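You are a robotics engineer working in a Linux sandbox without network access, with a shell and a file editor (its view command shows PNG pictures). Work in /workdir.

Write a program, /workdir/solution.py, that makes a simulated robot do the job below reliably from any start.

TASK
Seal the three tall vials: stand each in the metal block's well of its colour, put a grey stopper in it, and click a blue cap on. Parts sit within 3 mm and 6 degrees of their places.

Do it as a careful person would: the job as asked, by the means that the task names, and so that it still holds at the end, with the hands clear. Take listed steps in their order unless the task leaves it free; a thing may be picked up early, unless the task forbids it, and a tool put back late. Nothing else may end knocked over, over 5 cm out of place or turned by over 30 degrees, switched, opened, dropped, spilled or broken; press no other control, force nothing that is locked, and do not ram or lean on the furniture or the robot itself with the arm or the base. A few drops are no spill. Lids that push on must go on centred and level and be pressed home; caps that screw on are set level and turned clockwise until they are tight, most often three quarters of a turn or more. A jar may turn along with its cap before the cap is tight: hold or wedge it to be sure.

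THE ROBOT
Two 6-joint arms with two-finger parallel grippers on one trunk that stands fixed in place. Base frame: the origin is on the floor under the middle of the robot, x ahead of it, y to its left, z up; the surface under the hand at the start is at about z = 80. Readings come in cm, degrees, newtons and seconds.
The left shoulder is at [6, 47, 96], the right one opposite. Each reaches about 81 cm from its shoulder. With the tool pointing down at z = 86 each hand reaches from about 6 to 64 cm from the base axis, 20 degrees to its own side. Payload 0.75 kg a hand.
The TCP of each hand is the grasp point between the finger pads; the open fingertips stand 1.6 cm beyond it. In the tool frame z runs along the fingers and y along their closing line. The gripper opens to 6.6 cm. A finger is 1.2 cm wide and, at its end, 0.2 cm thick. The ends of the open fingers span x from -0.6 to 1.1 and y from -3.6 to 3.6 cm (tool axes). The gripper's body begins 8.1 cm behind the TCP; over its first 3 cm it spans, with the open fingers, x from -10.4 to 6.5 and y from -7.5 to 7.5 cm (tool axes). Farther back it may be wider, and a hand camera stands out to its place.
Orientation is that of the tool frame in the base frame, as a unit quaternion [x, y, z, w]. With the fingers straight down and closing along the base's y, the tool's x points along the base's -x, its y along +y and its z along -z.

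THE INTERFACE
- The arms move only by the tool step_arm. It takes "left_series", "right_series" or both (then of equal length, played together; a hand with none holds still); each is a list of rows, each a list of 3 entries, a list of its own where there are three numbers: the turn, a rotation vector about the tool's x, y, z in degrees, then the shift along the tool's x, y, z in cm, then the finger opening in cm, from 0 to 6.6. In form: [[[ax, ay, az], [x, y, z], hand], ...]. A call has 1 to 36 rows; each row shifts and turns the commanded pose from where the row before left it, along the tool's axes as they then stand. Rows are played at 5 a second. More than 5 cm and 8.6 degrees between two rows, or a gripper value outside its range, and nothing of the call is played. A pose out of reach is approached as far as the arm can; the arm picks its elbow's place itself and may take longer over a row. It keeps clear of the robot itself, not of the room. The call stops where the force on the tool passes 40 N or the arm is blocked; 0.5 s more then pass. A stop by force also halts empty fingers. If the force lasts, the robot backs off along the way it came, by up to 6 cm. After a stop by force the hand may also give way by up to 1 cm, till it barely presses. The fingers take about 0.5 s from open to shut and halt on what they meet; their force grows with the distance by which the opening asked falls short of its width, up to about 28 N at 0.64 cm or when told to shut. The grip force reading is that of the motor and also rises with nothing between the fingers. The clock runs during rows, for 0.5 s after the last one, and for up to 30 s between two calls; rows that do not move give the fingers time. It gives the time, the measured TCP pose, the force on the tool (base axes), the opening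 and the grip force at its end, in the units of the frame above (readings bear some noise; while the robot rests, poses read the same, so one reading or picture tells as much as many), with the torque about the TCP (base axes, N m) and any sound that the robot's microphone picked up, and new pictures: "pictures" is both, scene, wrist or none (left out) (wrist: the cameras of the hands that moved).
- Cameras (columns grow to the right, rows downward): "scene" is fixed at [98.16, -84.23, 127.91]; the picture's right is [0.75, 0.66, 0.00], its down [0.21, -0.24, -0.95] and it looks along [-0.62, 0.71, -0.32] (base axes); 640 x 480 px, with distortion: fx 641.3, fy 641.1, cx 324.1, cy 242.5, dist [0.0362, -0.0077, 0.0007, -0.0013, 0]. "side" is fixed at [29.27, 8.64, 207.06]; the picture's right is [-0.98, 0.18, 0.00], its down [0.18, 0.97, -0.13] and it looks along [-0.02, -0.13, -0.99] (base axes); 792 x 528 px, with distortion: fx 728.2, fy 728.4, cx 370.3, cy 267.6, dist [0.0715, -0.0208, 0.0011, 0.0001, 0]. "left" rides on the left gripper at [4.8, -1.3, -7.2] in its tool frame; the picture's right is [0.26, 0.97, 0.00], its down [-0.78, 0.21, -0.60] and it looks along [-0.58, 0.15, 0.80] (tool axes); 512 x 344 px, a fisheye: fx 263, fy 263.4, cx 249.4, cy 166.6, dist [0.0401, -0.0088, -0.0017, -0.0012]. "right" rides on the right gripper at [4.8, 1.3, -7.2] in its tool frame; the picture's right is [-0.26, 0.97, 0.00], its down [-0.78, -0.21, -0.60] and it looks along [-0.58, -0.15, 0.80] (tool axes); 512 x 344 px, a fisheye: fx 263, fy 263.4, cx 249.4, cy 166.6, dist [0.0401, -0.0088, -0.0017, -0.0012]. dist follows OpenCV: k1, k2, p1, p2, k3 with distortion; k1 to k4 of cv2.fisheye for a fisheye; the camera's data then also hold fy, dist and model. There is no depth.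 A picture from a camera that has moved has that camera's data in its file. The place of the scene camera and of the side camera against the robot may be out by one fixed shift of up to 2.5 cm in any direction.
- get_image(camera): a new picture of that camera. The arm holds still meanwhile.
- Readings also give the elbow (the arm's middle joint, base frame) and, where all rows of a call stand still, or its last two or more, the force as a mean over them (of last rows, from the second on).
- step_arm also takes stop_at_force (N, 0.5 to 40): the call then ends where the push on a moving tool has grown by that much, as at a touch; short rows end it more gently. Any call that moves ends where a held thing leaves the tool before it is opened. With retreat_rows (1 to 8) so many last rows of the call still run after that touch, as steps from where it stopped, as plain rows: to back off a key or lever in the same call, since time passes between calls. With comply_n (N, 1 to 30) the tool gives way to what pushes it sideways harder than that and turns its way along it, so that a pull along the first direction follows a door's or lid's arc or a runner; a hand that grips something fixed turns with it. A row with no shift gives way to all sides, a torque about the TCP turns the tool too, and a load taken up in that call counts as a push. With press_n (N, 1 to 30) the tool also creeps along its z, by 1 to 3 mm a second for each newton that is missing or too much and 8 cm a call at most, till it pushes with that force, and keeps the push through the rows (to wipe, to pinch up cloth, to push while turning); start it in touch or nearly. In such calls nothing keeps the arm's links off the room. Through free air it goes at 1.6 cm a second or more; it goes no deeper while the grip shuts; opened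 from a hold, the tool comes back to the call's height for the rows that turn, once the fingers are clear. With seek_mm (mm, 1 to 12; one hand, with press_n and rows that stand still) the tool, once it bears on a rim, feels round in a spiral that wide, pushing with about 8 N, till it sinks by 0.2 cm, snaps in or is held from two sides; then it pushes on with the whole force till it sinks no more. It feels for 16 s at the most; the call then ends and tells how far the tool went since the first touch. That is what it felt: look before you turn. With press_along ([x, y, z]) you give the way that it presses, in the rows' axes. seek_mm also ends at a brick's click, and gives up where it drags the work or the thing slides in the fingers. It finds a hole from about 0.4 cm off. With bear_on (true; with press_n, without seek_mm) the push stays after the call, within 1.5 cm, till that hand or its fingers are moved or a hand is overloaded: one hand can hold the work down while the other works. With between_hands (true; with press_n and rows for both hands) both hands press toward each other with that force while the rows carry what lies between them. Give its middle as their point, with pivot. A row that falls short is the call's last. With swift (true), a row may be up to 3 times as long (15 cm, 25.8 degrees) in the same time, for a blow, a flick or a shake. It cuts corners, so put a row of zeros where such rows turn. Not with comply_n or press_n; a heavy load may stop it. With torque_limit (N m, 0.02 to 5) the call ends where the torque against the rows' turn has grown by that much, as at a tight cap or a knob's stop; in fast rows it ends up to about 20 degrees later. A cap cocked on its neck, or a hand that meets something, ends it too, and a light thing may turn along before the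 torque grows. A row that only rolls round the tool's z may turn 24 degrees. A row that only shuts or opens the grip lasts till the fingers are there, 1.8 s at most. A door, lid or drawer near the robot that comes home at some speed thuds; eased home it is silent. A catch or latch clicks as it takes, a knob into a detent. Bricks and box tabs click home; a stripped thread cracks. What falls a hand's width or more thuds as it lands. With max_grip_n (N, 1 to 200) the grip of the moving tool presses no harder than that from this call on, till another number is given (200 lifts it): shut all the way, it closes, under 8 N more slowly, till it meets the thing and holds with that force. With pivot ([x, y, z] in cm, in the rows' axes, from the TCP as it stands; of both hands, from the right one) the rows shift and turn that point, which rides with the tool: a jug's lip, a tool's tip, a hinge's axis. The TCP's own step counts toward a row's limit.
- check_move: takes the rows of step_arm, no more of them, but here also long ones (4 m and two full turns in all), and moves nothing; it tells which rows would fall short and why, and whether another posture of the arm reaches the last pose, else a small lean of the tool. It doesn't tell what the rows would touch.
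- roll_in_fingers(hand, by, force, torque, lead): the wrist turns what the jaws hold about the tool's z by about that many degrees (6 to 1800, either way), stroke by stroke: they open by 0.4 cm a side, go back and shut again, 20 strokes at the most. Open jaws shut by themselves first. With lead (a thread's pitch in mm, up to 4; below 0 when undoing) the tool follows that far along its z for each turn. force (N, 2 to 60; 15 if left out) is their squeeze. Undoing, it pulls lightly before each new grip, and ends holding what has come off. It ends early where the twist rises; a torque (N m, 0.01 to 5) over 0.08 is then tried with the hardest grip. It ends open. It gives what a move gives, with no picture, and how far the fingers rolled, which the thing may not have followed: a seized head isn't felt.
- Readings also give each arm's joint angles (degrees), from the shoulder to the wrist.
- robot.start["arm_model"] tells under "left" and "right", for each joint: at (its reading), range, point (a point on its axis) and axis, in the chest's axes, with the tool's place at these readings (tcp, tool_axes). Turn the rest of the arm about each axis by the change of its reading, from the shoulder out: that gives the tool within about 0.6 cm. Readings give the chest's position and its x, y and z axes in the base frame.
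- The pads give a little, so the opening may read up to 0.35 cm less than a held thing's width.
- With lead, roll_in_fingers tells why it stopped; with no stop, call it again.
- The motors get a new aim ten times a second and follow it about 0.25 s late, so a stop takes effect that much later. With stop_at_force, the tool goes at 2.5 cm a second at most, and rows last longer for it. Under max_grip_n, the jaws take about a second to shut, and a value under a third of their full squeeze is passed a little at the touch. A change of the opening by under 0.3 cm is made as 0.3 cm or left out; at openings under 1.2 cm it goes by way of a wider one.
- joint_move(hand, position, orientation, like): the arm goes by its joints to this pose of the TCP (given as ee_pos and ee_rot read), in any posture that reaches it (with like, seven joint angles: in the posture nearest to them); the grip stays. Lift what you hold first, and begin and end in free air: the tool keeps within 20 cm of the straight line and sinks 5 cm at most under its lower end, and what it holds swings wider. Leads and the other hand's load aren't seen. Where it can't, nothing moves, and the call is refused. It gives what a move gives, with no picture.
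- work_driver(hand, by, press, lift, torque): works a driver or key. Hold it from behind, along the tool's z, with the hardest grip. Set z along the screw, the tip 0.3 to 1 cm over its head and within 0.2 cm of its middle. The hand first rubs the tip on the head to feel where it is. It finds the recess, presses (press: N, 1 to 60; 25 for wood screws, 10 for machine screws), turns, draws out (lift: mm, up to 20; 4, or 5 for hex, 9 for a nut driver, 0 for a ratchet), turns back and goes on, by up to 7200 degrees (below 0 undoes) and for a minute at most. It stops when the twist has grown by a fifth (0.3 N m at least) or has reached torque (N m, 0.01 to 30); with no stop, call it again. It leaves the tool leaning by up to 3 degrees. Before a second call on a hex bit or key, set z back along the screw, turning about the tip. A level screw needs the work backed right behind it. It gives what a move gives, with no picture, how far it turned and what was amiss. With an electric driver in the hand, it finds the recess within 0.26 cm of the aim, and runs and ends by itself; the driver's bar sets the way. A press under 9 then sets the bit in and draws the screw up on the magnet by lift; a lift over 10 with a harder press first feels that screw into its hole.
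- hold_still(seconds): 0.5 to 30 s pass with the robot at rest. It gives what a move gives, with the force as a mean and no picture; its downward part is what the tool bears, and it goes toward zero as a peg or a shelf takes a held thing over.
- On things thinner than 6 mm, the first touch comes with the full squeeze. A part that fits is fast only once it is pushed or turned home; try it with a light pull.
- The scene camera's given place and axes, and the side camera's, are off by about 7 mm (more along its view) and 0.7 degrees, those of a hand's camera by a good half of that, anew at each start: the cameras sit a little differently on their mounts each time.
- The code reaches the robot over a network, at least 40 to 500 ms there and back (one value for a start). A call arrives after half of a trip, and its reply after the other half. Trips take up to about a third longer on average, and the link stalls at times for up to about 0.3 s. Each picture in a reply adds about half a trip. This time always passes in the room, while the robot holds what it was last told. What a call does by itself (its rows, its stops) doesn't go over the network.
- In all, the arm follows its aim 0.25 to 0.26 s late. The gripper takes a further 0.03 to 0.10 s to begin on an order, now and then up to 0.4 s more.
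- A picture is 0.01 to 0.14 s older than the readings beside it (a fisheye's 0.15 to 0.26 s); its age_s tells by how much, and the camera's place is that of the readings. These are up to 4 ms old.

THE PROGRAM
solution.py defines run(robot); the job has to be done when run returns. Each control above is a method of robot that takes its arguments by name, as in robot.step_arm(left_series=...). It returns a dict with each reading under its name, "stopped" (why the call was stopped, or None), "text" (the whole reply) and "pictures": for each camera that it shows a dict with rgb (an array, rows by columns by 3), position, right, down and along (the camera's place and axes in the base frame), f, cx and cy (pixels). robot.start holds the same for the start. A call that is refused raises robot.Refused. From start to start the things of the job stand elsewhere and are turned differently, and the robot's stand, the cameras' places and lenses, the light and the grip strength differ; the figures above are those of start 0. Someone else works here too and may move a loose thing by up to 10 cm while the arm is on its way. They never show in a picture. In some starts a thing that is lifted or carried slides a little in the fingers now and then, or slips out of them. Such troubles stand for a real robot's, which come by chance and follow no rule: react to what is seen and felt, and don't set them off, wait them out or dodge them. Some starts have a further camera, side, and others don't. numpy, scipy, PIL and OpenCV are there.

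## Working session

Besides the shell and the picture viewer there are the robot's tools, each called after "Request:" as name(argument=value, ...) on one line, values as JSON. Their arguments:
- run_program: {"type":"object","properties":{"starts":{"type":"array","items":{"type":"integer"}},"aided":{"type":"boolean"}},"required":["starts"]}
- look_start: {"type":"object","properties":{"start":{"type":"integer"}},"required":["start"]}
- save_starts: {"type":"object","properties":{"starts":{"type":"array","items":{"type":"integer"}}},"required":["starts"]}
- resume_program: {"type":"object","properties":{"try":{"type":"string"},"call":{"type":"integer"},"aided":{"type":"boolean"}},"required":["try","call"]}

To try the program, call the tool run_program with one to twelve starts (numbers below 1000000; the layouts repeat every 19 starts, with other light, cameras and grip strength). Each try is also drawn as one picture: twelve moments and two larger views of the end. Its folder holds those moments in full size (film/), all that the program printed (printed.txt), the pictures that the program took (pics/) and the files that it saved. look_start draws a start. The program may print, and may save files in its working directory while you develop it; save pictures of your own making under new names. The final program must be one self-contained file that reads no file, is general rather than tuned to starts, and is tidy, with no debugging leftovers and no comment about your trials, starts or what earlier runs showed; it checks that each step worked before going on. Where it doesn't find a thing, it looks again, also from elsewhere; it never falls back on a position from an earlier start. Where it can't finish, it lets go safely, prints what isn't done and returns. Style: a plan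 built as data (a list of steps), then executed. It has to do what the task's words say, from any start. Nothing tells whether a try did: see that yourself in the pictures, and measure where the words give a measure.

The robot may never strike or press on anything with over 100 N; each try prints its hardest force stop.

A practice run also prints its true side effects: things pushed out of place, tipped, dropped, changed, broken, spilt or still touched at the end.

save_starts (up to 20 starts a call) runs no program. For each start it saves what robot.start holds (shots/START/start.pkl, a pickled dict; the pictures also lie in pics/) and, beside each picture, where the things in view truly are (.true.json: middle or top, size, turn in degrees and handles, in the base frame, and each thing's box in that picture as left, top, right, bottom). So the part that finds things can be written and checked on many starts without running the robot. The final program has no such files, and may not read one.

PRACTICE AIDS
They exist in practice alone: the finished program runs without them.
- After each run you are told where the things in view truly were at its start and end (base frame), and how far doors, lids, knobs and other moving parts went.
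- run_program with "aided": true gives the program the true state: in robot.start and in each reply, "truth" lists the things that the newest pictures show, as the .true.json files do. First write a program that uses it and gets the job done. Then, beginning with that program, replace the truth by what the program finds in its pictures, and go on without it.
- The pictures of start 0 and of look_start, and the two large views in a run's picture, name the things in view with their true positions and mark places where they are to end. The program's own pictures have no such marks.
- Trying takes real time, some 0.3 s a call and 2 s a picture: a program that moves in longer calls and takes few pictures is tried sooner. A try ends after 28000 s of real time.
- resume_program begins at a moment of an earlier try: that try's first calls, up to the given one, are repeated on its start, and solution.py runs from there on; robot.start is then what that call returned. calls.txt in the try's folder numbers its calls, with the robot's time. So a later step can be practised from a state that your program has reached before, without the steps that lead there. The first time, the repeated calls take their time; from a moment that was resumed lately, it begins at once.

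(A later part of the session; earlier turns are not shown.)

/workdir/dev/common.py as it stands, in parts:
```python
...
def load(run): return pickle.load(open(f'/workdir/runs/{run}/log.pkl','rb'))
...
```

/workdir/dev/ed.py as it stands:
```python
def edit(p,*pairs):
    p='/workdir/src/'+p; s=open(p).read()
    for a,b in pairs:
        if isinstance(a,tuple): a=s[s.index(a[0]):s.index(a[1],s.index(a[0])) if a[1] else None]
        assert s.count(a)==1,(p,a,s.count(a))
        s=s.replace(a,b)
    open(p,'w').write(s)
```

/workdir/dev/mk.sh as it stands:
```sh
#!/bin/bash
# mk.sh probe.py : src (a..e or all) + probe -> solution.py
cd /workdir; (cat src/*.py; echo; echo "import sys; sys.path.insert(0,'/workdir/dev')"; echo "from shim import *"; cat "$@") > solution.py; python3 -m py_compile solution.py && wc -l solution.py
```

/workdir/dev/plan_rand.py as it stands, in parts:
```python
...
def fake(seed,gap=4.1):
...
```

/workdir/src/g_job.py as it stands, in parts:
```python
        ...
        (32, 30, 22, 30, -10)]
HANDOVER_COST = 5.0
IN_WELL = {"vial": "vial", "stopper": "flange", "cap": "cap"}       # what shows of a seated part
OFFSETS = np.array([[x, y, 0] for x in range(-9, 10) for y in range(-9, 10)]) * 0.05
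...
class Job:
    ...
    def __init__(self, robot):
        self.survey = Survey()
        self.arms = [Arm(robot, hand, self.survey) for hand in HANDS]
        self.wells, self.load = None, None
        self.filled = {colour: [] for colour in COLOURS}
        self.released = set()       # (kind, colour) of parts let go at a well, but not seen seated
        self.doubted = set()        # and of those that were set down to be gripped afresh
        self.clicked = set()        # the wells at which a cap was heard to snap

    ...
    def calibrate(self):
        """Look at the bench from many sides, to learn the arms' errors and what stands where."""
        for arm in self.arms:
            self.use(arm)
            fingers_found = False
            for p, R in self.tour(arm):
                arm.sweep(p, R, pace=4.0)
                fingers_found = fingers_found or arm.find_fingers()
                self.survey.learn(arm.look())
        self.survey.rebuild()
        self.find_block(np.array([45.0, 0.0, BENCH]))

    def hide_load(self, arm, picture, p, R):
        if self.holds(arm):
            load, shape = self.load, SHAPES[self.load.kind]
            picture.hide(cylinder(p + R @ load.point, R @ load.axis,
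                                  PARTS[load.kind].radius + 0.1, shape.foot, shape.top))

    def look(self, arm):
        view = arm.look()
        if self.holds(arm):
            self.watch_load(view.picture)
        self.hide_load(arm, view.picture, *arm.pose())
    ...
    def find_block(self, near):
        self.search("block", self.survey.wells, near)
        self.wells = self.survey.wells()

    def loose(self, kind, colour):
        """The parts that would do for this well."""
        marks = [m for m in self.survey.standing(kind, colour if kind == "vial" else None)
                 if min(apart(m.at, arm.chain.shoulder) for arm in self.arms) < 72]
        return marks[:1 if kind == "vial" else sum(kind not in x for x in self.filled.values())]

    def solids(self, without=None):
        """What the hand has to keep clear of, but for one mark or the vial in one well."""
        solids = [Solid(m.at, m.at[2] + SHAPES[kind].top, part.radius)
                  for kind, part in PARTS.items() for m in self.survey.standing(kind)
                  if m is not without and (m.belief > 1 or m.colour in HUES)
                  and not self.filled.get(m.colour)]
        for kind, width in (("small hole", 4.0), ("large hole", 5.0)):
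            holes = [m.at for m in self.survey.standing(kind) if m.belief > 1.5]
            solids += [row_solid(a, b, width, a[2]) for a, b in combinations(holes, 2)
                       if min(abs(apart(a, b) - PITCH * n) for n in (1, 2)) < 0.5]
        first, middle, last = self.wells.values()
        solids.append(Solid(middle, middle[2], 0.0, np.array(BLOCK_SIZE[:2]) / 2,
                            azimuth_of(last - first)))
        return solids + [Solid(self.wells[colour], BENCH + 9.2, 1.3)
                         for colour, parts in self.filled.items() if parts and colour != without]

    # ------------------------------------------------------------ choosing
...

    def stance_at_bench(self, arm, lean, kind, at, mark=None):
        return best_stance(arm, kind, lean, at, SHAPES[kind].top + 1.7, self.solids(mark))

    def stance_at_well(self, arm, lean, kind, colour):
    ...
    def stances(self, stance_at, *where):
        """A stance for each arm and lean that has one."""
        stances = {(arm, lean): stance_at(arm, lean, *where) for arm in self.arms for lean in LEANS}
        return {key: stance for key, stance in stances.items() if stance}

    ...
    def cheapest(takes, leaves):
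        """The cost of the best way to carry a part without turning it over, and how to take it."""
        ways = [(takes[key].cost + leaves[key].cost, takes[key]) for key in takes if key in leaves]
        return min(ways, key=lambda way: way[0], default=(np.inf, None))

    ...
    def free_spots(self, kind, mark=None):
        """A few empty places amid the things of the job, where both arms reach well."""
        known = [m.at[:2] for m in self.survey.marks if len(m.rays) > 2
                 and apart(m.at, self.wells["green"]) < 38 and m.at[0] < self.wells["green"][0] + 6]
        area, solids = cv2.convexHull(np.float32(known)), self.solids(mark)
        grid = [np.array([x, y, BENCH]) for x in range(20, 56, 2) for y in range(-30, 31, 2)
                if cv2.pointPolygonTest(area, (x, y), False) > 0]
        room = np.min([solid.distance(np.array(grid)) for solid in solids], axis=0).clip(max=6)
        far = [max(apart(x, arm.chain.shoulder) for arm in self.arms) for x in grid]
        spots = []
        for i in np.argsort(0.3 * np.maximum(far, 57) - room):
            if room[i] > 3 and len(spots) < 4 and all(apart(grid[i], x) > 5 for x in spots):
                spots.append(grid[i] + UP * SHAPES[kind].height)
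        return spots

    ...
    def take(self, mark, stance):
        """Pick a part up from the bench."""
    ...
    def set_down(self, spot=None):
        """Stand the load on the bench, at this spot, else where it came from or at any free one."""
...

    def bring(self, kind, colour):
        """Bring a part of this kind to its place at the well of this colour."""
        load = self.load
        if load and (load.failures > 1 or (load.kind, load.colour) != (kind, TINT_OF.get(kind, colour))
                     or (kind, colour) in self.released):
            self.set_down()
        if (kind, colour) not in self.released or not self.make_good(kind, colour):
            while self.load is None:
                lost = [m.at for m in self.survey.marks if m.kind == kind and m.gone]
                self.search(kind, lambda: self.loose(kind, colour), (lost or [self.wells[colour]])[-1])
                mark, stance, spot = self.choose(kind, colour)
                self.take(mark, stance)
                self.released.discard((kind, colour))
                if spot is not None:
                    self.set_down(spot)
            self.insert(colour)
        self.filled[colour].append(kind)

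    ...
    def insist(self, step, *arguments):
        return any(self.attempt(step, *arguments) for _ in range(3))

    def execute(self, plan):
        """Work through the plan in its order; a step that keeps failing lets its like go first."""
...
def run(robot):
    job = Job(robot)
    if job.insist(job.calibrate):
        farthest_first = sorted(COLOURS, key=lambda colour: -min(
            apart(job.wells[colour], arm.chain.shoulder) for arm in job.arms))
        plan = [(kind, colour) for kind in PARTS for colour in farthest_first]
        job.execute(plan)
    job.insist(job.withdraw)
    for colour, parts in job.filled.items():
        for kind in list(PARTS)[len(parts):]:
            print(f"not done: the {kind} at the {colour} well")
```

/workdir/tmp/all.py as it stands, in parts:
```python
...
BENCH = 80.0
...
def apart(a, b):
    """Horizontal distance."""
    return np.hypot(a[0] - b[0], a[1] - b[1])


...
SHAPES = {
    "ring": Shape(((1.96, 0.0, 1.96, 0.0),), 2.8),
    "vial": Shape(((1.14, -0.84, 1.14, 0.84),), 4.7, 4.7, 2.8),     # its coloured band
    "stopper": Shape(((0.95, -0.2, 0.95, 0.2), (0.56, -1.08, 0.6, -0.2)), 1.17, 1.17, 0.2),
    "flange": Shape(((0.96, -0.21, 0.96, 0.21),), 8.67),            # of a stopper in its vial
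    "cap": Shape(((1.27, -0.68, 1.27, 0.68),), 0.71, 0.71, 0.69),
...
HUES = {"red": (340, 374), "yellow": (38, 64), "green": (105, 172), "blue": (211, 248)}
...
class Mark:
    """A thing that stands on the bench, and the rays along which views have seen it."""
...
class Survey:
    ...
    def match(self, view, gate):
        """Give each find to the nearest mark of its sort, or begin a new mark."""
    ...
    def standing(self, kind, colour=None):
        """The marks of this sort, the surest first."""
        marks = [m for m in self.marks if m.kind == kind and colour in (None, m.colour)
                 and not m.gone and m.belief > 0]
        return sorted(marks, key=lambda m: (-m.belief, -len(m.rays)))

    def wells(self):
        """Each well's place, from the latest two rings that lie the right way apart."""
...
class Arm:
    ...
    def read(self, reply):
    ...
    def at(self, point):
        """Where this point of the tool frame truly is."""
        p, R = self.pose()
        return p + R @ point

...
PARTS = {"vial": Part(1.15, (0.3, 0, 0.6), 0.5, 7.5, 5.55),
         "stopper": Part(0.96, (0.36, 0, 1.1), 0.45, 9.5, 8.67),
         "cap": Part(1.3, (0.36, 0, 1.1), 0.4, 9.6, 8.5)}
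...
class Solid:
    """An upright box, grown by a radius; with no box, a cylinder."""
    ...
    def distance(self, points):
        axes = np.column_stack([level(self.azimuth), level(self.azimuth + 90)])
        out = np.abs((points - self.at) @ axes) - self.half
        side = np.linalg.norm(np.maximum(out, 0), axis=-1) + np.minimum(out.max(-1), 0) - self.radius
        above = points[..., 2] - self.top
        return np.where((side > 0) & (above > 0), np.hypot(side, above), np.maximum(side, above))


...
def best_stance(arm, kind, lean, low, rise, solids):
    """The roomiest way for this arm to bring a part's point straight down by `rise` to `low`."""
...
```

```bash
cd /workdir; grep -n "mark \|TROUBLE\|=== bring\|== take" runs/023_start56/log.txt 2>/dev/null | cut -c1-170 | head -120; ls runs/023_start56 | head -20; cat dev/shim.py
```

```text
57:  mark cap blue [42.37 16.88] 16 4
58:  mark cap blue [ 42.92 -11.04] 17 4
59:  mark cap blue [ 27.45 -14.67] 7 4
60:  mark large hole dark [31.43 30.59] 7 4
61:  mark large hole dark [31.44 25.11] 7 4
62:  mark large hole dark [31.46 19.61] 8 4
63:  mark large hole dark [83.19 26.86] 1 1.0
64:  mark large hole dark [76.08 33.55] 1 1.0
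65:  mark large hole dark [ 85.16 -21.17] 1 1.0
66:  mark large hole dark [ 81.09 -14.85] 1 1.0
67:  mark ring yellow [35.72  2.83] 11 4
68:  mark ring green [41.09  1.63] 14 4
69:  mark ring red [46.45  0.43] 19 4
70:  mark small hole dark [34.99 -7.36] 10 4
71:  mark small hole dark [ 35.   -12.87] 10 4
72:  mark small hole dark [ 35.02 -18.38] 9 4
73:  mark stopper grey [25.5  -7.71] 11 4
74:  mark stopper grey [28.34  6.24] 10 4
75:  mark stopper grey [ 28.81 -22.66] 6 4
76:  mark stopper grey [86.21 34.59] 1 1.0
77:  mark stopper grey [87.67 10.35] 1 1.0
78:  mark stopper grey [75.31 31.97] 1 1.0
79:  mark stopper grey [83.23 26.65] 1 1.0
80:  mark stopper grey [85.9  23.17] 1 1.0
81:  mark stopper grey [ 88.63 -18.79] 1 1.0
82:  mark vial yellow [25.91 24.3 ] 5 4
83:  mark vial red [24.63 33.21] 6 4
84:  mark vial green [24.16 11.41] 8 4
88:=== bring vial red
89:== take vial red [24.63 33.21 84.7 ] left lean 18 twist 0 cost 0.4
176:=== bring vial green
177:== take vial green [24.16 11.41 84.7 ] left lean 10 twist 0 cost 0.1
274:=== bring vial yellow
275:== take vial yellow [25.91 24.3  84.7 ] left lean 0 twist 0 cost 0.0
372:=== bring stopper red
373:== take stopper grey [25.5  -7.71 81.17] left lean 18 twist 0 cost 0.4
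457:=== bring stopper green
458:== take stopper grey [28.34  6.24 81.17] left lean 10 twist 21 cost 0.2
549:=== bring stopper yellow
550:== take stopper grey [ 28.81 -22.66  81.17] right lean 18 twist 0 cost 0.4
560:!!! TROUBLE the stopper is no longer there
565:=== bring stopper yellow
566:== take stopper grey [75.31 31.97 81.17] left lean 40 twist 0 cost 2.9
578:!!! TROUBLE the stopper is no longer there
583:=== bring stopper yellow
586:== take stopper grey [75.22 32.03 81.17] left lean 40 twist 0 cost 2.8
597:!!! TROUBLE the stopper is no longer there
602:=== bring stopper yellow
603:== take stopper grey [74.88 33.61 81.17] left lean 40 twist 0 cost 2.5
612:!!! TROUBLE the stopper is no longer there
617:=== bring stopper yellow
620:== take stopper grey [75.09 32.01 81.17] left lean 40 twist 0 cost 2.8
631:!!! TROUBLE the stopper is no longer there
636:=== bring stopper yellow
637:!!! TROUBLE there is no room to bring a stopper to the yellow well
638:=== bring cap red
639:== take cap blue [ 27.45 -14.67  80.71] left lean 25 twist 0 cost 1.3
744:=== bring cap green
745:== take cap blue [42.37 16.88 80.71] left lean 10 twist 0 cost 0.1
calls.txt
film
film.png
log.pkl
log.txt
pics
printed.txt
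sights.pkl
solution.py
# development wrapper: logs every call, keeps replies
import pickle, time, numpy as np
np.set_printoptions(suppress=True,precision=2,linewidth=200)
def log(*a):
    with open('log.txt','a') as f: print(*a,file=f)
class Spy:
    def __init__(s,robot):
        s._r=robot; s.start=robot.start; s.Refused=robot.Refused; s.n=0; s.truth=robot.start.get('truth'); s.LOG=[('start',{},robot.start)]
    def __getattr__(s,name):
        f=getattr(s._r,name)
        def call(**kw):
            r=f(**kw); s.n+=1; s.LOG.append((name,kw,r))
            if r.get('truth'): s.truth=r['truth']
            h='left' if 'left_series' in kw or kw.get('hand')=='left' else 'right'
            lines=[l for l in r['text'].split('\n') if l and not l.split(':')[0] in r and 'joints allow' not in l and 'mean force' not in l]
            if h+'_ee_pos' in r: log(f'#{s.n}',name[:4],h[0],len(kw.get(h+'_series',[])),'P' if r.get('pictures') else '',r[h+'_ee_pos'],'F',r[h+'_contact_force'],'w',r[h+'_width'],r[h+'_grip_force'],'t',r['clock'],r['stopped'] or '',r.get('heard') or '',lines or '')
            return r
        return call
    def save(s): pickle.dump(s.LOG,open('log.pkl','wb'))
    def find(s,name,near=None):
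        T=[t for t in s.truth or [] if name in t['name']]
        if near is not None: T.sort(key=lambda t:np.linalg.norm(np.array(t['centre'][:2])-near[:2]))
        return T[0] if T else None
```

```bash
cd /workdir; python3 - <<'E'
import glob,re,collections
for f in sorted(glob.glob('runs/0[12]*/log.txt')):
    M=collections.defaultdict(list)
    for l in open(f):
        m=re.match(r'  mark (.*) (\w+) \[(.*)\] (\d+) ([\d.]+)',l)
        if m: M[m[1]].append((float(m[5]),int(m[4]),[round(float(x)) for x in m[3].split()]))
    out=[]
    for k,v in M.items():
        v.sort(reverse=True)
        extra=[x for x in v[3:] if x[0]>1]
        weak=[x for x in v[:3] if x[0]<2.5]
        if extra or weak: out.append((k,'extra',extra,'weak',weak))
    if out and int(f[5:8])>=19: print(f[5:-8],out)
E
cat dev/plan_rand.py
```

```text
019_start26 [('ring', 'extra', [(1.5, 2, [71, 16])], 'weak', [])]
020_start27 [('small hole', 'extra', [(1.5, 4, [41, 25])], 'weak', [])]
020_start28 [('ring', 'extra', [(1.5, 2, [74, 16])], 'weak', [])]
020_start32 [('stopper', 'extra', [(2.0, 2, [86, 5])], 'weak', [])]
020_start37 [('large hole', 'extra', [(2.0, 2, [82, 27])], 'weak', [])]
020_start38 [('ring', 'extra', [(1.5, 2, [71, 10])], 'weak', [])]
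021_start36 [('ring', 'extra', [(1.5, 2, [71, 16])], 'weak', [])]
023_start51 [('large hole', 'extra', [(2.0, 2, [85, 24])], 'weak', []), ('stopper', 'extra', [(2.0, 2, [86, 5])], 'weak', [])]
from common import *
import time
class Rb: start=pickle.load(open('/workdir/shots/0/start.pkl','rb'))
def fake(seed,gap=4.1):
    g=np.random.default_rng(seed); job=Job(Rb); o=np.array([g.choice([0,5,10,15],p=[.35,.3,.27,.08]),g.choice([-10,-5,0,5,10]),0.])
    b=o+[g.uniform(40,44) if g.random()<.75 else g.uniform(28,40),g.uniform(0,11.5),0]; yaw=g.choice([90,-90,0,180],p=[.36,.36,.14,.14])+g.uniform(-16,16); u=level(yaw)
    L=[('ring',k,b+u*s) for s,k in zip((-5.6,0,5.6),COLOURS)]
    H=[(o+[35,-13,0],'small hole'),(o+[31.5,25,0],'large hole')]
    for c,k in H: L+=[(k,'dark',c+level(90)*s) for s in(-5.6,0,5.6)]
    B=[Solid(b,200,1.5,(9,3),yaw),Solid(H[0][0],200,1.0,(8,2),90),Solid(H[1][0],200,0,(8,2.5),90)]; P=[]
    for k,col,lo,hi in[('vial',c,-9,38) for c in COLOURS]+[('stopper','grey',-23,21)]*3+[('cap','blue',-23,21)]*3:
        while 1:
            p=o+[g.uniform(20.5,43.7),g.uniform(lo,hi),0]
            if all(x.distance(p)>1.5 for x in B) and all(apart(p,q)>gap for q in P): break
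        P.append(p); L.append((k,col,p))
    for k,col,x in L: job.survey.marks.append(Mark(k,col,np.r_[x[:2],BENCH+SHAPES[k].height],{1:1,2:2,3:3},4))
    job.wells=job.survey.wells(); return job,o,b,yaw
if __name__=='__main__':
  gap=float(sys.argv[3]) if len(sys.argv)>3 else 4.1
  for s in range(int(sys.argv[1]),int(sys.argv[2])):
    job,o,b,yaw=fake(s,gap); out=[]; worst=0; hand=0
    def bring(kind,c):
        global worst,hand
        for _ in range(4):
            m,st,spot=job.choose(kind,c); m.gone=True; worst=max(worst,st.cost)
            if spot is None:
                worst=max(worst,job.stance_at_well(st.arm,st.lean,kind,c).cost); job.filled[c].append(kind); return
            hand+=1; job.survey.marks.append(Mark(kind,m.colour,spot,belief=4))
        raise Trouble('loop')
    def attempt(f,*a):
        try: bring(*a)
        except Trouble as e: out.append(a[0][0]+a[1][0]+('L' if 'loop' in str(e) else ''))
    job.attempt=attempt
    order=sorted(COLOURS,key=lambda c:-min(apart(job.wells[c],a.chain.shoulder) for a in job.arms))
    job.execute([(k,c) for k in PARTS for c in order])
    n=sum(map(len,job.filled.values()))
    print(s,'OK' if n==9 and not out else 'late' if n==9 else 'FAIL',n,o[:2],b[:2],'%.0f'%yaw,'far %.1f'%min(apart(job.wells[order[0]],a.chain.shoulder) for a in job.arms),'worst %.1f'%worst,'handovers',hand,*sorted(set(out)),flush=True)
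```

```bash
cd /workdir/dev; cp -r ../src ../src_v3; python3 - <<'E'
from ed import edit
edit('g_job.py',
('''        self.wells, self.load = None, None
''','''        self.wells, self.area, self.load = None, None, None
'''),
('''        self.find_block(np.array([45.0, 0.0, BENCH]))

''','''        self.find_block(np.array([45.0, 0.0, BENCH]))
        self.mark_out()

    def mark_out(self):
        """The job's area is the hull round the wells and the surest three parts of each kind."""
        parts = [m.at for kind in PARTS for m in self.survey.standing(kind)[:3] if m.belief > 2]
        self.area = cv2.convexHull(np.float32(parts + list(self.wells.values()))[:, :2].copy())

    def amid(self, at, margin):
        return cv2.pointPolygonTest(self.area, (float(at[0]), float(at[1])), True) > -margin

'''),
(('''        """The parts that would do for this well."""''','''        return marks[:1 if'''),
'''        """The parts that would do for this well: seen more than once, and not far afield."""
        marks = [m for m in self.survey.standing(kind, colour if kind == "vial" else None)
                 if m.belief > 1 and self.amid(m.at, STRAY)]
'''),
(('''        known = [m.at[:2] for m in self.survey.marks if len(m.rays) > 2''','''        room = np.min('''),
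'''        grid = [np.array([x, y, BENCH]) for x in range(20, 60, 2) for y in range(-30, 31, 2)
                if self.amid((x, y), 1.0)]
        solids = self.solids(mark)
'''),
('''HANDOVER_COST = 5.0
''','''STRAY = 14.0                # how far out of the job's area a part may have been moved
HANDOVER_COST = 5.0
'''))
E
sed -i 's/job.wells=job.survey.wells(); return/job.wells=job.survey.wells(); job.mark_out(); return/' plan_rand.py; cat common.py | head -20; grep -n "wells" plan_test.py
(python3 plan_rand.py 314 315 2.8; python3 plan_rand.py 328 329 2.8; python3 plan_rand.py 330 331 2.8 )
python3 - <<'E'
import sys; sys.argv=['x']
from plan_rand import *
for s in (314,328,330):
    job,o,b,yaw=fake(s,2.8)
    print(s,b,yaw)
    for m in job.survey.marks:
        if m.kind in PARTS:
            st=job.stances(job.stance_at_bench,m.kind,m.at,m)
            near=sorted((round(apart(m.at,x.at),1),x.kind) for x in job.survey.marks if x is not m)[:3]
            print('  ',m.kind,m.at[:2].round(1),len(st),near, 'block %.1f'%job.solids()[-1].distance(np.r_[m.at[:2],80]))
E
```

```text
import sys, glob, pickle, os
def source(upto='z'):
    return ''.join(open(f).read() for f in sorted(glob.glob('/workdir/src/*.py')) if os.path.basename(f)[0]<=upto)
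exec(compile(source(),'/workdir/tmp/all.py','exec')); open('/workdir/tmp/all.py','w').write(source())
np.set_printoptions(suppress=True,precision=2,linewidth=200)
def load(run): return pickle.load(open(f'/workdir/runs/{run}/log.pkl','rb'))
def draw(pic,fits,k=3,crop=None):
    im=cv2.resize(np.clip(pic.rgb,0,255).astype(np.uint8)[:,:,::-1],None,fx=k,fy=k,interpolation=cv2.INTER_CUBIC).copy()
    for f in fits:
        p,n=pic.outline(f.kind,f.centre,f.axis); uv=(pic.project(f.centre+p)+.5)*k-.5
        for u in uv: cv2.circle(im,(int(round(u[0])),int(round(u[1]))),1,(255,0,255),-1)
        u=uv.min(0); cv2.putText(im,f'{f.kind[:2]}{f.support:.2f}/{f.agreement:.2f}',(int(u[0]),int(u[1])-3),0,.4,(0,90,255),1)
    return im
def sheet(ims,cols,name='/workdir/tmp/a.png'):
    H=max(i.shape[0] for i in ims);W=max(i.shape[1] for i in ims)
    ims=[cv2.copyMakeBorder(i,0,H-i.shape[0],0,W-i.shape[1],0) for i in ims]
    ims+=[ims[0]*0]*(-len(ims)%cols)
    cv2.imwrite(name,np.vstack([np.hstack(ims[i:i+cols]) for i in range(0,len(ims),cols)]))
class Replay:
    """Feeds logged replies back, whatever is asked."""
16:    job.wells=job.survey.wells(); return job
20:    order=sorted(COLOURS,key=lambda c:-min(apart(job.wells[c],a.chain.shoulder) for a in job.arms))
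314 FAIL 7 [15.  5.] [49.84  6.49] 82 far 63.1 worst 2.1 handovers 0 sg
328 FAIL 7 [15.  0.] [51.03  9.37] -91 far 62.3 worst 2.0 handovers 0 sg
330 FAIL 7 [ 15. -10.] [46.31 -0.17] 80 far 61.8 worst 9.0 handovers 0 sg
314 [49.84  6.49  0.  ] 82.25161243156879
   vial [42.2 38.4] 8 [(np.float64(5.1), 'large hole'), (np.float64(9.4), 'large hole'), (np.float64(12.0), 'vial')] block 23.3
   vial [51.5 30.9] 8 [(np.float64(5.1), 'large hole'), (np.float64(6.9), 'large hole'), (np.float64(6.9), 'vial')] block 15.4
   vial [54.1 24.5] 8 [(np.float64(6.9), 'vial'), (np.float64(7.6), 'large hole'), (np.float64(9.4), 'large hole')] block 9.5
   stopper [56.2  5.7] 3 [(np.float64(6.4), 'ring'), (np.float64(8.5), 'ring'), (np.float64(8.5), 'ring')] block 3.4
   stopper [ 45.2 -13.5] 9 [(np.float64(4.8), 'small hole'), (np.float64(6.7), 'cap'), (np.float64(7.3), 'small hole')] block 11.4
   stopper [37.5  7.9] 14 [(np.float64(5.5), 'cap'), (np.float64(8.2), 'cap'), (np.float64(12.4), 'ring')] block 9.4
   cap [42.9  9.2] 12 [(np.float64(5.5), 'stopper'), (np.float64(7.5), 'ring'), (np.float64(7.7), 'cap')] block 4.3
   cap [42.7  1.5] 14 [(np.float64(6.4), 'ring'), (np.float64(7.7), 'cap'), (np.float64(8.2), 'stopper')] block 3.4
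   cap [ 39.8 -17.5] 9 [(np.float64(6.7), 'stopper'), (np.float64(10.9), 'small hole'), (np.float64(13.9), 'small hole')] block 16.5
328 [51.03  9.37  0.  ] -91.2774097203837
   vial [41.1 26.7] 8 [(np.float64(5.4), 'vial'), (np.float64(5.7), 'large hole'), (np.float64(6.7), 'large hole')] block 10.9
   vial [42.1 36.1] 8 [(np.float64(7.1), 'large hole'), (np.float64(9.4), 'vial'), (np.float64(10.0), 'vial')] block 18.7
   vial [35.9 28.3] 8 [(np.float64(5.4), 'vial'), (np.float64(10.0), 'vial'), (np.float64(10.9), 'large hole')] block 15.8
   stopper [56.6 21. ] 8 [(np.float64(8.1), 'ring'), (np.float64(10.2), 'large hole'), (np.float64(10.3), 'stopper')] block 3.6
   stopper [44.1 -7.9] 12 [(np.float64(5.9), 'small hole'), (np.float64(7.8), 'small hole'), (np.float64(10.4), 'cap')] block 9.2
   stopper [57.4 10.7] 4 [(np.float64(6.5), 'ring'), (np.float64(7.6), 'ring'), (np.float64(9.5), 'ring')] block 3.4
   cap [36.7 -0.7] 16 [(np.float64(10.4), 'stopper'), (np.float64(12.4), 'cap'), (np.float64(14.3), 'cap')] block 11.2
   cap [44.9  8.6] 12 [(np.float64(6.2), 'ring'), (np.float64(6.9), 'cap'), (np.float64(7.7), 'ring')] block 3.1
   cap [39.9 13.3] 11 [(np.float64(6.9), 'cap'), (np.float64(9.0), 'large hole'), (np.float64(11.4), 'ring')] block 8.2
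330 [46.31 -0.17  0.  ] 79.65399864872334
   vial [ 39. -16.] 9 [(np.float64(6.4), 'vial'), (np.float64(11.0), 'small hole'), (np.float64(12.0), 'stopper')] block 8.0
   vial [ 45.1 -18.1] 8 [(np.float64(5.0), 'small hole'), (np.float64(6.4), 'vial'), (np.float64(7.0), 'small hole')] block 8.9
   vial [35.5  0.9] 16 [(np.float64(3.2), 'cap'), (np.float64(5.3), 'stopper'), (np.float64(10.9), 'ring')] block 7.8
   stopper [ 55.9 -16.9] 7 [(np.float64(5.9), 'small hole'), (np.float64(8.5), 'small hole'), (np.float64(9.8), 'cap')] block 11.1
   stopper [56.2 -0.1] 5 [(np.float64(5.0), 'cap'), (np.float64(9.8), 'cap'), (np.float64(9.9), 'ring')] block 6.8
   stopper [37.1 -4.2] 10 [(np.float64(5.3), 'vial'), (np.float64(6.4), 'cap'), (np.float64(8.3), 'ring')] block 5.3
   cap [51.1 -8.4] 7 [(np.float64(5.7), 'cap'), (np.float64(6.4), 'ring'), (np.float64(9.0), 'small hole')] block 3.2
   cap [38.4  2.1] 12 [(np.float64(3.2), 'vial'), (np.float64(6.4), 'stopper'), (np.float64(8.2), 'ring')] block 5.2
   cap [52.  -2.8] 1 [(np.float64(5.0), 'stopper'), (np.float64(5.7), 'cap'), (np.float64(6.3), 'ring')] block 3.1
```

```bash
cd /workdir; python3 - <<'E'
import pickle,glob,numpy as np
for f in ['019_start9','021_start36','020_start38','022_start44','023_start55','023_start56']:
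    g=glob.glob('runs/*'+f[3:]+'/log.pkl')
    if not g: print(f,'none'); continue
    L=pickle.load(open(sorted(g)[-1],'rb'))
    first={}
    hist={}
    for i,(n,kw,r) in enumerate(L):
        for t in r.get('truth') or []:
            hist.setdefault(t['name'],[]).append((i,np.array(t['centre'])))
    print(sorted(g)[-1], len(hist))
    if f.endswith('56'): print({k:v[0][1].round(1).tolist() for k,v in hist.items()})
E
```

```text
runs/017_start9/log.pkl 19
runs/021_start36/log.pkl 17
runs/020_start38/log.pkl 17
runs/022_start44/log.pkl 17
runs/023_start55/log.pkl 21
runs/023_start56/log.pkl 21
{'sealing block': [41.1, 1.5, 81.4], 'wood headspace vial': [24.7, 33.1, 83.7], 'rubber stopper': [28.4, 6.1, 80.7], 'cork headspace vial': [24.2, 11.3, 83.7], 'resin headspace vial': [25.9, 24.2, 83.7], 'snap cap': [42.4, 16.8, 80.7], 'bench cloth': [55.8, -20.2, 80.1], 'vial holder': [31.5, 25.0, 80.8], 'stopper holder': [35.0, -13.0, 80.4], 'sponge': [69.8, -28.3, 81.6], 'bowl of water': [55.0, 30.0, 82.5], 'stirring rod': [77.5, -3.0, 80.3], 'marker pen': [73.5, 20.0, 80.9], '20 g check weight': [72.5, 28.5, 81.1], '100 g check weight': [72.5, 32.5, 81.9], 'balance power key': [69.2, 43.2, 86.8], 'analytical balance': [80.7, 51.0, 94.7], 'tare key': [69.2, 46.0, 86.8], 'right glass door': [83.7, 41.8, 98.7], 'sample syringe': [80.0, 54.3, 91.6], 'weighing pan': [83.0, 50.4, 90.5]}
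```

```bash
cd /workdir/dev; python3 - <<'E'
from ed import edit
edit('g_job.py',
(('''    def solids(self, without=None):''','''        for kind, width in'''),
'''    def solids(self, without=None, later=False):
        """What the hand has to keep clear of, but for one mark or the vial in one well; with
        `later`, once all the vials are in the block."""
        tall = [colour for colour, parts in self.filled.items() if parts or later]
        solids = [Solid(m.at, m.at[2] + SHAPES[kind].top, part.radius)
                  for kind, part in PARTS.items() for m in self.survey.standing(kind)
                  if m is not without and (m.belief > 1 or m.colour in HUES)
                  and m.colour not in tall]
'''),
('''                         for colour, parts in self.filled.items() if parts and colour != without]
''','''                         for colour in tall if colour != without]
'''),
('''    def stance_at_bench(self, arm, lean, kind, at, mark=None):
        return best_stance(arm, kind, lean, at, SHAPES[kind].top + 1.7, self.solids(mark))
''','''    def stance_at_bench(self, arm, lean, kind, at, mark=None, later=False):
        return best_stance(arm, kind, lean, at, SHAPES[kind].top + 1.7, self.solids(mark, later))
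'''),
('''    def bring(self, kind, colour):
''','''    def bring_forward(self, kind):
        """Move those parts to a free spot that would be out of reach behind the vials."""
        for mark in self.loose(kind, None):
            if self.load or self.stances(self.stance_at_bench, kind, mark.at, mark, True):
                continue
            takes = self.stances(self.stance_at_bench, kind, mark.at, mark)
            for spot in self.free_spots(kind, mark):
                there = self.stances(self.stance_at_bench, kind, spot, mark, True)
                if stance := self.cheapest(takes, there)[1]:
                    self.take(mark, stance)
                    self.set_down(spot)
                    break

    def bring(self, kind, colour):
'''),
('''        job.execute(plan)
''','''        for kind in ("stopper", "cap"):
            job.insist(job.bring_forward, kind)
        job.execute(plan)
'''))
s=open('plan_rand.py').read()
s=s.replace("    job.attempt=attempt\n","""    job.attempt=attempt
    def tk(m,st): m.gone=True; job._m=m; out.append('fwd')
    job.take=tk; job.set_down=lambda spot: job.survey.marks.append(Mark(job._m.kind,job._m.colour,spot,belief=4))
    for k in ('stopper','cap'): job.bring_forward(k)
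""")
open('plan_rand.py','w').write(s)
E
(python3 plan_rand.py 314 315 2.8; python3 plan_rand.py 328 329 2.8; python3 plan_rand.py 330 331 2.8 ); (timeout 500 python3 plan_rand.py 400 460 3.2 > ../tmp/p1.txt & timeout 500 python3 plan_rand.py 460 520 3.2 > ../tmp/p2.txt; wait); cat ../tmp/p1.txt ../tmp/p2.txt | awk '{print $2}' | sort | uniq -c; grep -hv " OK " ../tmp/p1.txt ../tmp/p2.txt
```

```text
314 late 9 [15.  5.] [49.84  6.49] 82 far 63.1 worst 2.1 handovers 0 fwd
328 late 9 [15.  0.] [51.03  9.37] -91 far 62.3 worst 2.0 handovers 0 fwd
330 late 9 [ 15. -10.] [46.31 -0.17] 80 far 61.8 worst 9.0 handovers 0 fwd
      1 FAIL
     85 OK
499 FAIL 6 [15. -5.] [55.37 -0.79] 187 far 72.2 worst 3.8 handovers 0 vr
```

```bash
cd /workdir; dev/mk.sh dev/trace.py; cat dev/sum.py
```

```text
1652 solution.py
import sys,glob,re,numpy as np
for d in sorted(sum([glob.glob(f'/workdir/runs/{int(a):03d}_*') for a in sys.argv[1:]],[])):
    T=open(d+'/log.txt').read().split('\n'); out=[]; first=None; n=0
    for l in T:
        m=re.match(r'#(\d+)',l)
        if m:
            n=m.group(1); rest=l.split(' t ')[-1].split(' ',1)[1].strip()
            if rest and rest!='snap': out.append(f'#{n} {rest[:110]}')
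        if 'TROUBLE' in l or 'Traceback' in l: out.append(f'#{n} '+l[12:])
        if l.startswith('== take'): first=None
        if l.startswith('== set_down'): out.append('handover')
        if l.startswith('  load'):
            x=np.array(l.split('[')[1].split(']')[0].split(),float)
            if first is not None and np.linalg.norm(x-first)>.16: out.append(f'#{n} slide {l.split()[1]} {(x-first).round(2)}')
            first=x
    print(d.split('/')[-1],'snaps',sum(l.startswith('  pressed') and 'snap' in l for l in T),'|',' | '.join(out)[:900])
```

Request:
run_program(starts=[55,56,57,58,59,60,61,62], aided=true)

```text
start 55: the program ran to its end; ended at 816 s after 444 calls; force stops 0; side effects: none; picture: runs/024_start55/film.png
truly, at the start (base frame, cm): sealing block middle [43.3, 3.2, 81.4], turned 177.0 degrees; wood headspace vial middle [26.7, -0.8, 83.7], turned 40.0 degrees; rubber stopper middle [39.9, -22.6, 80.7], turned 59.0 degrees; cork headspace vial middle [23.5, 23.4, 83.7], turned 54.0 degrees; rubber stopper middle [26.6, -7.0, 80.7], turned -75.0 degrees; resin headspace vial middle [26.3, 11.3, 83.7], turned 142.0 degrees; rubber stopper middle [41.4, -17.5, 80.7], turned -8.0 degrees; snap cap middle [36.6, 9.8, 80.7], turned 108.0 degrees; snap cap middle [29.0, -11.8, 80.7], turned -106.0 degrees; snap cap middle [26.2, -20.6, 80.7], turned -67.0 degrees; vial holder middle [31.5, 25.0, 80.8], turned -90.0 degrees; stopper holder middle [35.0, -13.0, 80.4], turned -90.0 degrees; bench cloth middle [55.8, -20.2, 80.1], its own corners [[45.5, -10.2, 80.1], [45.6, -29.9, 80.1], [65.4, -29.9, 80.1], [65.3, -10.1, 80.1]], 100% lying open; bowl of water middle [55.0, 30.0, 82.5], turned -90.0 degrees
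truly, at the end (base frame, cm): sealing block middle [43.3, 3.2, 81.4], turned 177.0 degrees; wood headspace vial middle [48.8, 2.9, 84.6], turned 60.0 degrees; rubber stopper middle [37.8, 3.4, 88.2], turned 109.0 degrees; cork headspace vial middle [43.3, 3.2, 84.6], turned 69.0 degrees; rubber stopper middle [48.8, 3.0, 88.2], turned -44.0 degrees; resin headspace vial middle [37.8, 3.4, 84.6], turned 156.0 degrees; rubber stopper middle [43.3, 3.2, 88.2], turned -20.0 degrees; snap cap middle [43.3, 3.2, 88.5], turned 159.0 degrees; snap cap middle [48.8, 2.9, 88.5], turned -94.0 degrees; snap cap middle [37.8, 3.4, 88.5], turned -60.0 degrees; vial holder middle [31.5, 25.0, 80.8], turned -90.0 degrees
truly, parts that move: balance power key slides from 0 (shut) to 2 (open) mm: -0 at the start, -0 to -0 on the way, -0 at the end; tare key slides from 0 (shut) to 2 (open) mm: -0 at the start, -0 to -0 on the way, -0 at the end; weighing pan slides from 0 (shut) to 0 (open) mm: 0.3 at the start, 0.3 to 0.3 on the way, 0.3 at the end
the cap is no longer there

start 56: the program ran to its end; ended at 699 s after 434 calls; force stops 0; side effects: none; picture: runs/024_start56/film.png
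truly, at the start (base frame, cm): sealing block middle [41.1, 1.5, 81.4], turned 167.0 degrees; wood headspace vial middle [24.7, 33.1, 83.7], turned 105.0 degrees; rubber stopper middle [28.4, 6.1, 80.7], turned -140.0 degrees; cork headspace vial middle [24.2, 11.3, 83.7], turned -35.0 degrees; rubber stopper middle [25.5, -7.8, 80.7], turned 114.0 degrees; resin headspace vial middle [25.9, 24.2, 83.7], turned 173.0 degrees; rubber stopper middle [28.8, -22.8, 80.7], turned -49.0 degrees; snap cap middle [42.4, 16.8, 80.7], turned -14.0 degrees; snap cap middle [27.5, -14.8, 80.7], turned 100.0 degrees; snap cap middle [42.9, -11.2, 80.7], turned -103.0 degrees; bench cloth middle [55.8, -20.2, 80.1], its own corners [[45.5, -10.2, 80.1], [45.6, -29.9, 80.1], [65.4, -29.9, 80.1], [65.3, -10.1, 80.1]], 100% lying open; vial holder middle [31.5, 25.0, 80.8], turned -90.0 degrees; stopper holder middle [35.0, -13.0, 80.4], turned -90.0 degrees; sponge middle [69.8, -28.3, 81.6]; bowl of water middle [55.0, 30.0, 82.5], turned -90.0 degrees
truly, at the end (base frame, cm): sealing block middle [41.1, 1.5, 81.4], turned 167.0 degrees; wood headspace vial middle [46.5, 0.2, 84.6], turned 92.0 degrees; rubber stopper middle [41.0, 1.5, 88.2], turned -143.0 degrees; cork headspace vial middle [41.0, 1.5, 84.6], turned -24.0 degrees; rubber stopper middle [46.5, 0.2, 88.2], turned 150.0 degrees; resin headspace vial middle [35.8, 2.7, 84.6], turned 178.0 degrees; rubber stopper middle [35.8, 2.7, 88.2], turned -67.0 degrees; snap cap middle [41.0, 1.5, 88.5], turned -17.0 degrees; snap cap middle [46.5, 0.2, 88.5], turned 131.0 degrees; snap cap middle [35.8, 2.7, 88.5], turned -117.0 degrees; vial holder middle [31.5, 25.0, 80.8], turned -90.0 degrees
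truly, parts that move: balance power key slides from 0 (shut) to 2 (open) mm: -0 at the start, -0 to -0 on the way, -0 at the end; tare key slides from 0 (shut) to 2 (open) mm: -0 at the start, -0 to -0 on the way, -0 at the end

start 57: the program ran to its end; ended at 749 s after 440 calls; force stops 0; side effects: none; picture: runs/024_start57/film.png
truly, at the start (base frame, cm): sealing block middle [43.5, -4.6, 81.4], turned -79.0 degrees; wood headspace vial middle [26.7, -12.8, 83.7], turned 30.0 degrees; rubber stopper middle [43.3, -27.0, 80.7], turned 95.0 degrees; cork headspace vial middle [23.8, 13.6, 83.7], turned 160.0 degrees; rubber stopper middle [32.6, -0.9, 80.7], turned 77.0 degrees; resin headspace vial middle [26.2, 7.8, 83.7], turned 40.0 degrees; rubber stopper middle [42.4, 13.2, 80.7], turned 31.0 degrees; snap cap middle [32.6, 6.5, 80.7], turned 54.0 degrees; snap cap middle [23.3, -24.5, 80.7], turned -64.0 degrees; snap cap middle [24.9, -2.3, 80.7], turned 113.0 degrees; stopper holder middle [35.0, -18.0, 80.4], turned -90.0 degrees; vial holder middle [31.5, 20.0, 80.8], turned -90.0 degrees; bench cloth middle [55.8, -25.2, 80.1], its own corners [[45.5, -15.2, 80.1], [45.6, -34.9, 80.1], [65.4, -34.9, 80.1], [65.3, -15.2, 80.1]], 100% lying open; bowl of water middle [55.0, 25.0, 82.5], turned -90.0 degrees
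truly, at the end (base frame, cm): sealing block middle [43.5, -4.6, 81.4], turned -79.0 degrees; wood headspace vial middle [42.4, 0.8, 84.6], turned 42.0 degrees; rubber stopper middle [44.5, -10.0, 88.2], turned 157.0 degrees; cork headspace vial middle [43.5, -4.6, 84.6], turned 112.0 degrees; rubber stopper middle [43.5, -4.7, 88.2], turned 77.0 degrees; resin headspace vial middle [44.5, -10.0, 84.6], turned 47.0 degrees; rubber stopper middle [42.4, 0.8, 88.2], turned 23.0 degrees; snap cap middle [42.4, 0.8, 88.5], turned 57.0 degrees; snap cap middle [44.5, -10.0, 88.5], turned -42.0 degrees; snap cap middle [43.5, -4.6, 88.5], turned 115.0 degrees; vial holder middle [31.5, 20.0, 80.8], turned -90.0 degrees; stopper holder middle [35.0, -18.0, 80.4], turned -90.0 degrees
truly, parts that move: right glass door slides from 0 (shut) to 150 (open) mm: 0 at the start, 0 to 0 on the way, 0 at the end; balance power key slides from 0 (shut) to 2 (open) mm: -0 at the start, -0 to -0 on the way, -0 at the end; tare key slides from 0 (shut) to 2 (open) mm: -0 at the start, -0 to -0 on the way, -0 at the end

start 58: the program ran to its end; ended at 573 s after 397 calls; force stops 0; side effects: none; picture: runs/024_start58/film.png
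truly, at the start (base frame, cm): sealing block middle [38.8, -2.2, 81.4], turned 16.0 degrees; wood headspace vial middle [34.5, 19.0, 83.7], turned -135.0 degrees; rubber stopper middle [44.4, 6.3, 80.7], turned 99.0 degrees; cork headspace vial middle [53.5, 17.5, 83.7], turned -123.0 degrees; rubber stopper middle [52.1, 11.9, 80.7], turned -36.0 degrees; resin headspace vial middle [32.0, 9.4, 83.7], turned -149.0 degrees; rubber stopper middle [35.8, -20.9, 80.7], turned -72.0 degrees; snap cap middle [52.3, -25.2, 80.7], turned -91.0 degrees; snap cap middle [51.7, -7.8, 80.7], turned 180.0 degrees; snap cap middle [51.8, -15.6, 80.7], turned -145.0 degrees; stopper holder middle [45.0, -18.0, 80.4], turned -90.0 degrees; vial holder middle [41.5, 20.0, 80.8], turned -90.0 degrees; bench cloth middle [65.8, -25.2, 80.1], its own corners [[55.5, -15.2, 80.1], [55.6, -34.9, 80.1], [75.4, -34.9, 80.1], [75.3, -15.1, 80.1]], 100% lying open; bowl of water middle [65.0, 25.0, 82.5], turned -90.0 degrees
truly, at the end (base frame, cm): sealing block middle [38.8, -2.2, 81.4], turned 16.0 degrees; wood headspace vial middle [33.5, -3.7, 84.6], turned -110.0 degrees; rubber stopper middle [44.1, -0.7, 88.2], turned 95.0 degrees; cork headspace vial middle [38.8, -2.2, 84.6], turned -129.0 degrees; rubber stopper middle [33.5, -3.7, 88.2], turned -28.0 degrees; resin headspace vial middle [44.1, -0.8, 84.6], turned -145.0 degrees; rubber stopper middle [38.8, -2.2, 88.2], turned -70.0 degrees; snap cap middle [33.5, -3.7, 88.5], turned -68.0 degrees; snap cap middle [44.1, -0.8, 88.5], turned 160.0 degrees; snap cap middle [38.8, -2.2, 88.5], turned -135.0 degrees; vial holder middle [41.5, 20.0, 80.8], turned -90.0 degrees
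truly, parts that move: balance power key slides from 0 (shut) to 2 (open) mm: -0 at the start, -0 to -0 on the way, -0 at the end; tare key slides from 0 (shut) to 2 (open) mm: -0 at the start, -0 to -0 on the way, -0 at the end

start 59: the program ran to its end; ended at 680 s after 402 calls; force stops 0; side effects: none; picture: runs/024_start59/film.png
truly, at the start (base frame, cm): sealing block middle [46.0, 19.2, 81.4], turned -97.0 degrees; wood headspace vial middle [30.2, 45.0, 83.7], turned 65.0 degrees; rubber stopper middle [47.1, -3.6, 80.7], turned 128.0 degrees; cork headspace vial middle [37.5, 18.4, 83.7], turned -61.0 degrees; rubber stopper middle [29.2, -5.5, 80.7], turned 99.0 degrees; resin headspace vial middle [43.9, 46.2, 83.7], turned -18.0 degrees; rubber stopper middle [33.4, -5.3, 80.7], turned 4.0 degrees; snap cap middle [29.3, 3.4, 80.7], turned -32.0 degrees; snap cap middle [36.7, 10.6, 80.7], turned 13.0 degrees; snap cap middle [27.6, 23.1, 80.7], turned 23.0 degrees; stopper holder middle [40.0, -3.0, 80.4], turned -90.0 degrees; vial holder middle [36.5, 35.0, 80.8], turned -90.0 degrees; bowl of water middle [60.0, 40.0, 82.5], turned -90.0 degrees; bench cloth middle [60.8, -10.2, 80.1], its own corners [[50.5, -0.2, 80.1], [50.6, -19.9, 80.1], [70.4, -19.9, 80.1], [70.3, -0.1, 80.1]], 100% lying open
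truly, at the end (base frame, cm): sealing block middle [46.0, 19.2, 81.4], turned -97.0 degrees; wood headspace vial middle [46.7, 24.6, 84.6], turned 0.0 degrees; rubber stopper middle [46.7, 24.6, 88.2], turned 129.0 degrees; cork headspace vial middle [46.0, 19.2, 84.6], turned -82.0 degrees; rubber stopper middle [46.0, 19.2, 88.2], turned 105.0 degrees; resin headspace vial middle [45.4, 13.6, 84.6], turned -54.0 degrees; rubber stopper middle [45.3, 13.6, 88.2], turned -34.0 degrees; snap cap middle [45.4, 13.6, 88.5], turned -30.0 degrees; snap cap middle [46.7, 24.6, 88.5], turned -37.0 degrees; snap cap middle [46.0, 19.2, 88.5], turned 6.0 degrees; vial holder middle [36.5, 35.0, 80.8], turned -90.0 degrees
truly, parts that move: balance power key slides from 0 (shut) to 2 (open) mm: -0 at the start, -0 to -0 on the way, -0 at the end; tare key slides from 0 (shut) to 2 (open) mm: -0 at the start, -0 to -0 on the way, -0 at the end; right glass door slides from 0 (shut) to 150 (open) mm: 0 at the start, 0 to 0 on the way, 0 at the end

start 60: the program ran to its end; ended at 846 s after 483 calls; force stops 0; side effects: none; picture: runs/024_start60/film.png
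truly, at the start (base frame, cm): sealing block middle [54.0, -8.3, 81.4], turned -102.0 degrees; wood headspace vial middle [32.3, -9.9, 83.7], turned 107.0 degrees; rubber stopper middle [51.8, -26.5, 80.7], turned -29.0 degrees; cork headspace vial middle [34.5, -2.7, 83.7], turned 127.0 degrees; rubber stopper middle [32.3, -30.9, 80.7], turned 86.0 degrees; resin headspace vial middle [51.5, 14.1, 83.7], turned 149.0 degrees; rubber stopper middle [50.2, -31.0, 80.7], turned -92.0 degrees; snap cap middle [42.9, -8.2, 80.7], turned 102.0 degrees; snap cap middle [43.1, -1.0, 80.7], turned -1.0 degrees; snap cap middle [37.7, -17.0, 80.7], turned -132.0 degrees; vial holder middle [41.5, 15.0, 80.8], turned -90.0 degrees; stopper holder middle [45.0, -23.0, 80.4], turned -90.0 degrees
truly, at the end (base frame, cm): sealing block middle [54.0, -8.3, 81.4], turned -102.0 degrees; wood headspace vial middle [55.1, -2.8, 84.6], turned 92.0 degrees; rubber stopper middle [54.0, -8.3, 88.2], turned 7.0 degrees; cork headspace vial middle [54.0, -8.3, 84.6], turned 108.0 degrees; rubber stopper middle [52.9, -13.7, 88.2], turned 100.0 degrees; resin headspace vial middle [52.9, -13.7, 84.6], turned 106.0 degrees; rubber stopper middle [55.1, -2.8, 88.2], turned -54.0 degrees; snap cap middle [55.1, -2.8, 88.5], turned 106.0 degrees; snap cap middle [54.0, -8.3, 88.5], turned 8.0 degrees; snap cap middle [52.9, -13.7, 88.5], turned -129.0 degrees; stopper holder middle [45.0, -23.0, 80.4], turned -90.0 degrees
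truly, parts that move: balance power key slides from 0 (shut) to 2 (open) mm: -0 at the start, -0 to -0 on the way, -0 at the end; tare key slides from 0 (shut) to 2 (open) mm: -0 at the start, -0 to -0 on the way, -0 at the end
the stopper isn't seen to sit in its place

start 61: the program ran to its end; ended at 727 s after 410 calls; force stops 0; side effects: none; picture: runs/024_start61/film.png
truly, at the start (base frame, cm): sealing block middle [51.7, -8.8, 81.4], turned 4.0 degrees; wood headspace vial middle [39.0, 3.5, 83.7], turned -18.0 degrees; rubber stopper middle [36.4, -24.4, 80.7], turned 165.0 degrees; cork headspace vial middle [49.5, 21.3, 83.7], turned 131.0 degrees; rubber stopper middle [38.3, -12.1, 80.7], turned -17.0 degrees; resin headspace vial middle [50.8, 8.0, 83.7], turned -157.0 degrees; rubber stopper middle [38.6, -16.2, 80.7], turned 137.0 degrees; snap cap middle [38.4, -2.0, 80.7], turned -48.0 degrees; snap cap middle [46.6, 0.2, 80.7], turned -169.0 degrees; snap cap middle [33.1, -1.7, 80.7], turned 70.0 degrees; stopper holder middle [45.0, -23.0, 80.4], turned -90.0 degrees; vial holder middle [41.5, 15.0, 80.8], turned -90.0 degrees; bench cloth middle [65.8, -30.2, 80.1], its own corners [[55.5, -20.2, 80.1], [55.6, -39.9, 80.1], [75.4, -39.9, 80.1], [75.3, -20.2, 80.1]], 100% lying open
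truly, at the end (base frame, cm): sealing block middle [51.7, -8.8, 81.4], turned 4.0 degrees; wood headspace vial middle [46.2, -9.2, 84.6], turned -31.0 degrees; rubber stopper middle [46.3, -9.2, 88.2], turned 171.0 degrees; cork headspace vial middle [51.6, -8.8, 84.6], turned 131.0 degrees; rubber stopper middle [57.2, -8.3, 88.2], turned -72.0 degrees; resin headspace vial middle [57.2, -8.3, 84.6], turned 151.0 degrees; rubber stopper middle [51.6, -8.8, 88.2], turned 122.0 degrees; snap cap middle [51.6, -8.8, 88.5], turned -34.0 degrees; snap cap middle [57.2, -8.3, 88.5], turned -141.0 degrees; snap cap middle [46.2, -9.2, 88.5], turned 45.0 degrees; stopper holder middle [45.0, -23.0, 80.4], turned -90.0 degrees
truly, parts that move: balance power key slides from 0 (shut) to 2 (open) mm: -0 at the start, -0 to -0 on the way, -0 at the end; tare key slides from 0 (shut) to 2 (open) mm: -0 at the start, -0 to -0 on the way, -0 at the end

start 62: the program ran to its end; ended at 686 s after 461 calls; force stops 0; side effects: none; picture: runs/024_start62/film.png
truly, at the start (base frame, cm): sealing block middle [45.8, -3.2, 81.4], turned -105.0 degrees; wood headspace vial middle [44.4, 10.6, 83.7], turned 10.0 degrees; rubber stopper middle [33.4, -2.5, 80.7], turned -87.0 degrees; cork headspace vial middle [31.9, 2.4, 83.7], turned 21.0 degrees; rubber stopper middle [30.7, -11.5, 80.7], turned 146.0 degrees; resin headspace vial middle [38.0, 28.1, 83.7], turned -125.0 degrees; rubber stopper middle [43.8, -22.3, 80.7], turned -10.0 degrees; snap cap middle [29.5, -29.2, 80.7], turned -37.0 degrees; snap cap middle [36.9, 2.5, 80.7], turned -109.0 degrees; snap cap middle [48.7, -17.9, 80.7], turned 167.0 degrees; vial holder middle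 [36.5, 15.0, 80.8], turned -90.0 degrees; stopper holder middle [40.0, -23.0, 80.4], turned -90.0 degrees; bowl of water middle [60.0, 20.0, 82.5], turned -90.0 degrees
truly, at the end (base frame, cm): sealing block middle [45.8, -3.2, 81.4], turned -105.0 degrees; wood headspace vial middle [47.2, 2.1, 84.6], turned 5.0 degrees; rubber stopper middle [47.2, 2.1, 88.2], turned -64.0 degrees; cork headspace vial middle [45.7, -3.3, 84.6], turned 9.0 degrees; rubber stopper middle [45.7, -3.3, 88.2], turned 148.0 degrees; resin headspace vial middle [44.3, -8.6, 84.6], turned 179.0 degrees; rubber stopper middle [44.3, -8.6, 88.2], turned 29.0 degrees; snap cap middle [44.3, -8.6, 88.5], turned -29.0 degrees; snap cap middle [47.2, 2.1, 88.5], turned -92.0 degrees; snap cap middle [45.7, -3.3, 88.5], turned -179.0 degrees; stopper holder middle [40.0, -23.0, 80.4], turned -90.0 degrees
truly, parts that move: balance power key slides from 0 (shut) to 2 (open) mm: -0 at the start, -0 to -0 on the way, -0 at the end; tare key slides from 0 (shut) to 2 (open) mm: -0 at the start, -0 to -0 on the way, -0 at the end
the stopper is no longer there
```

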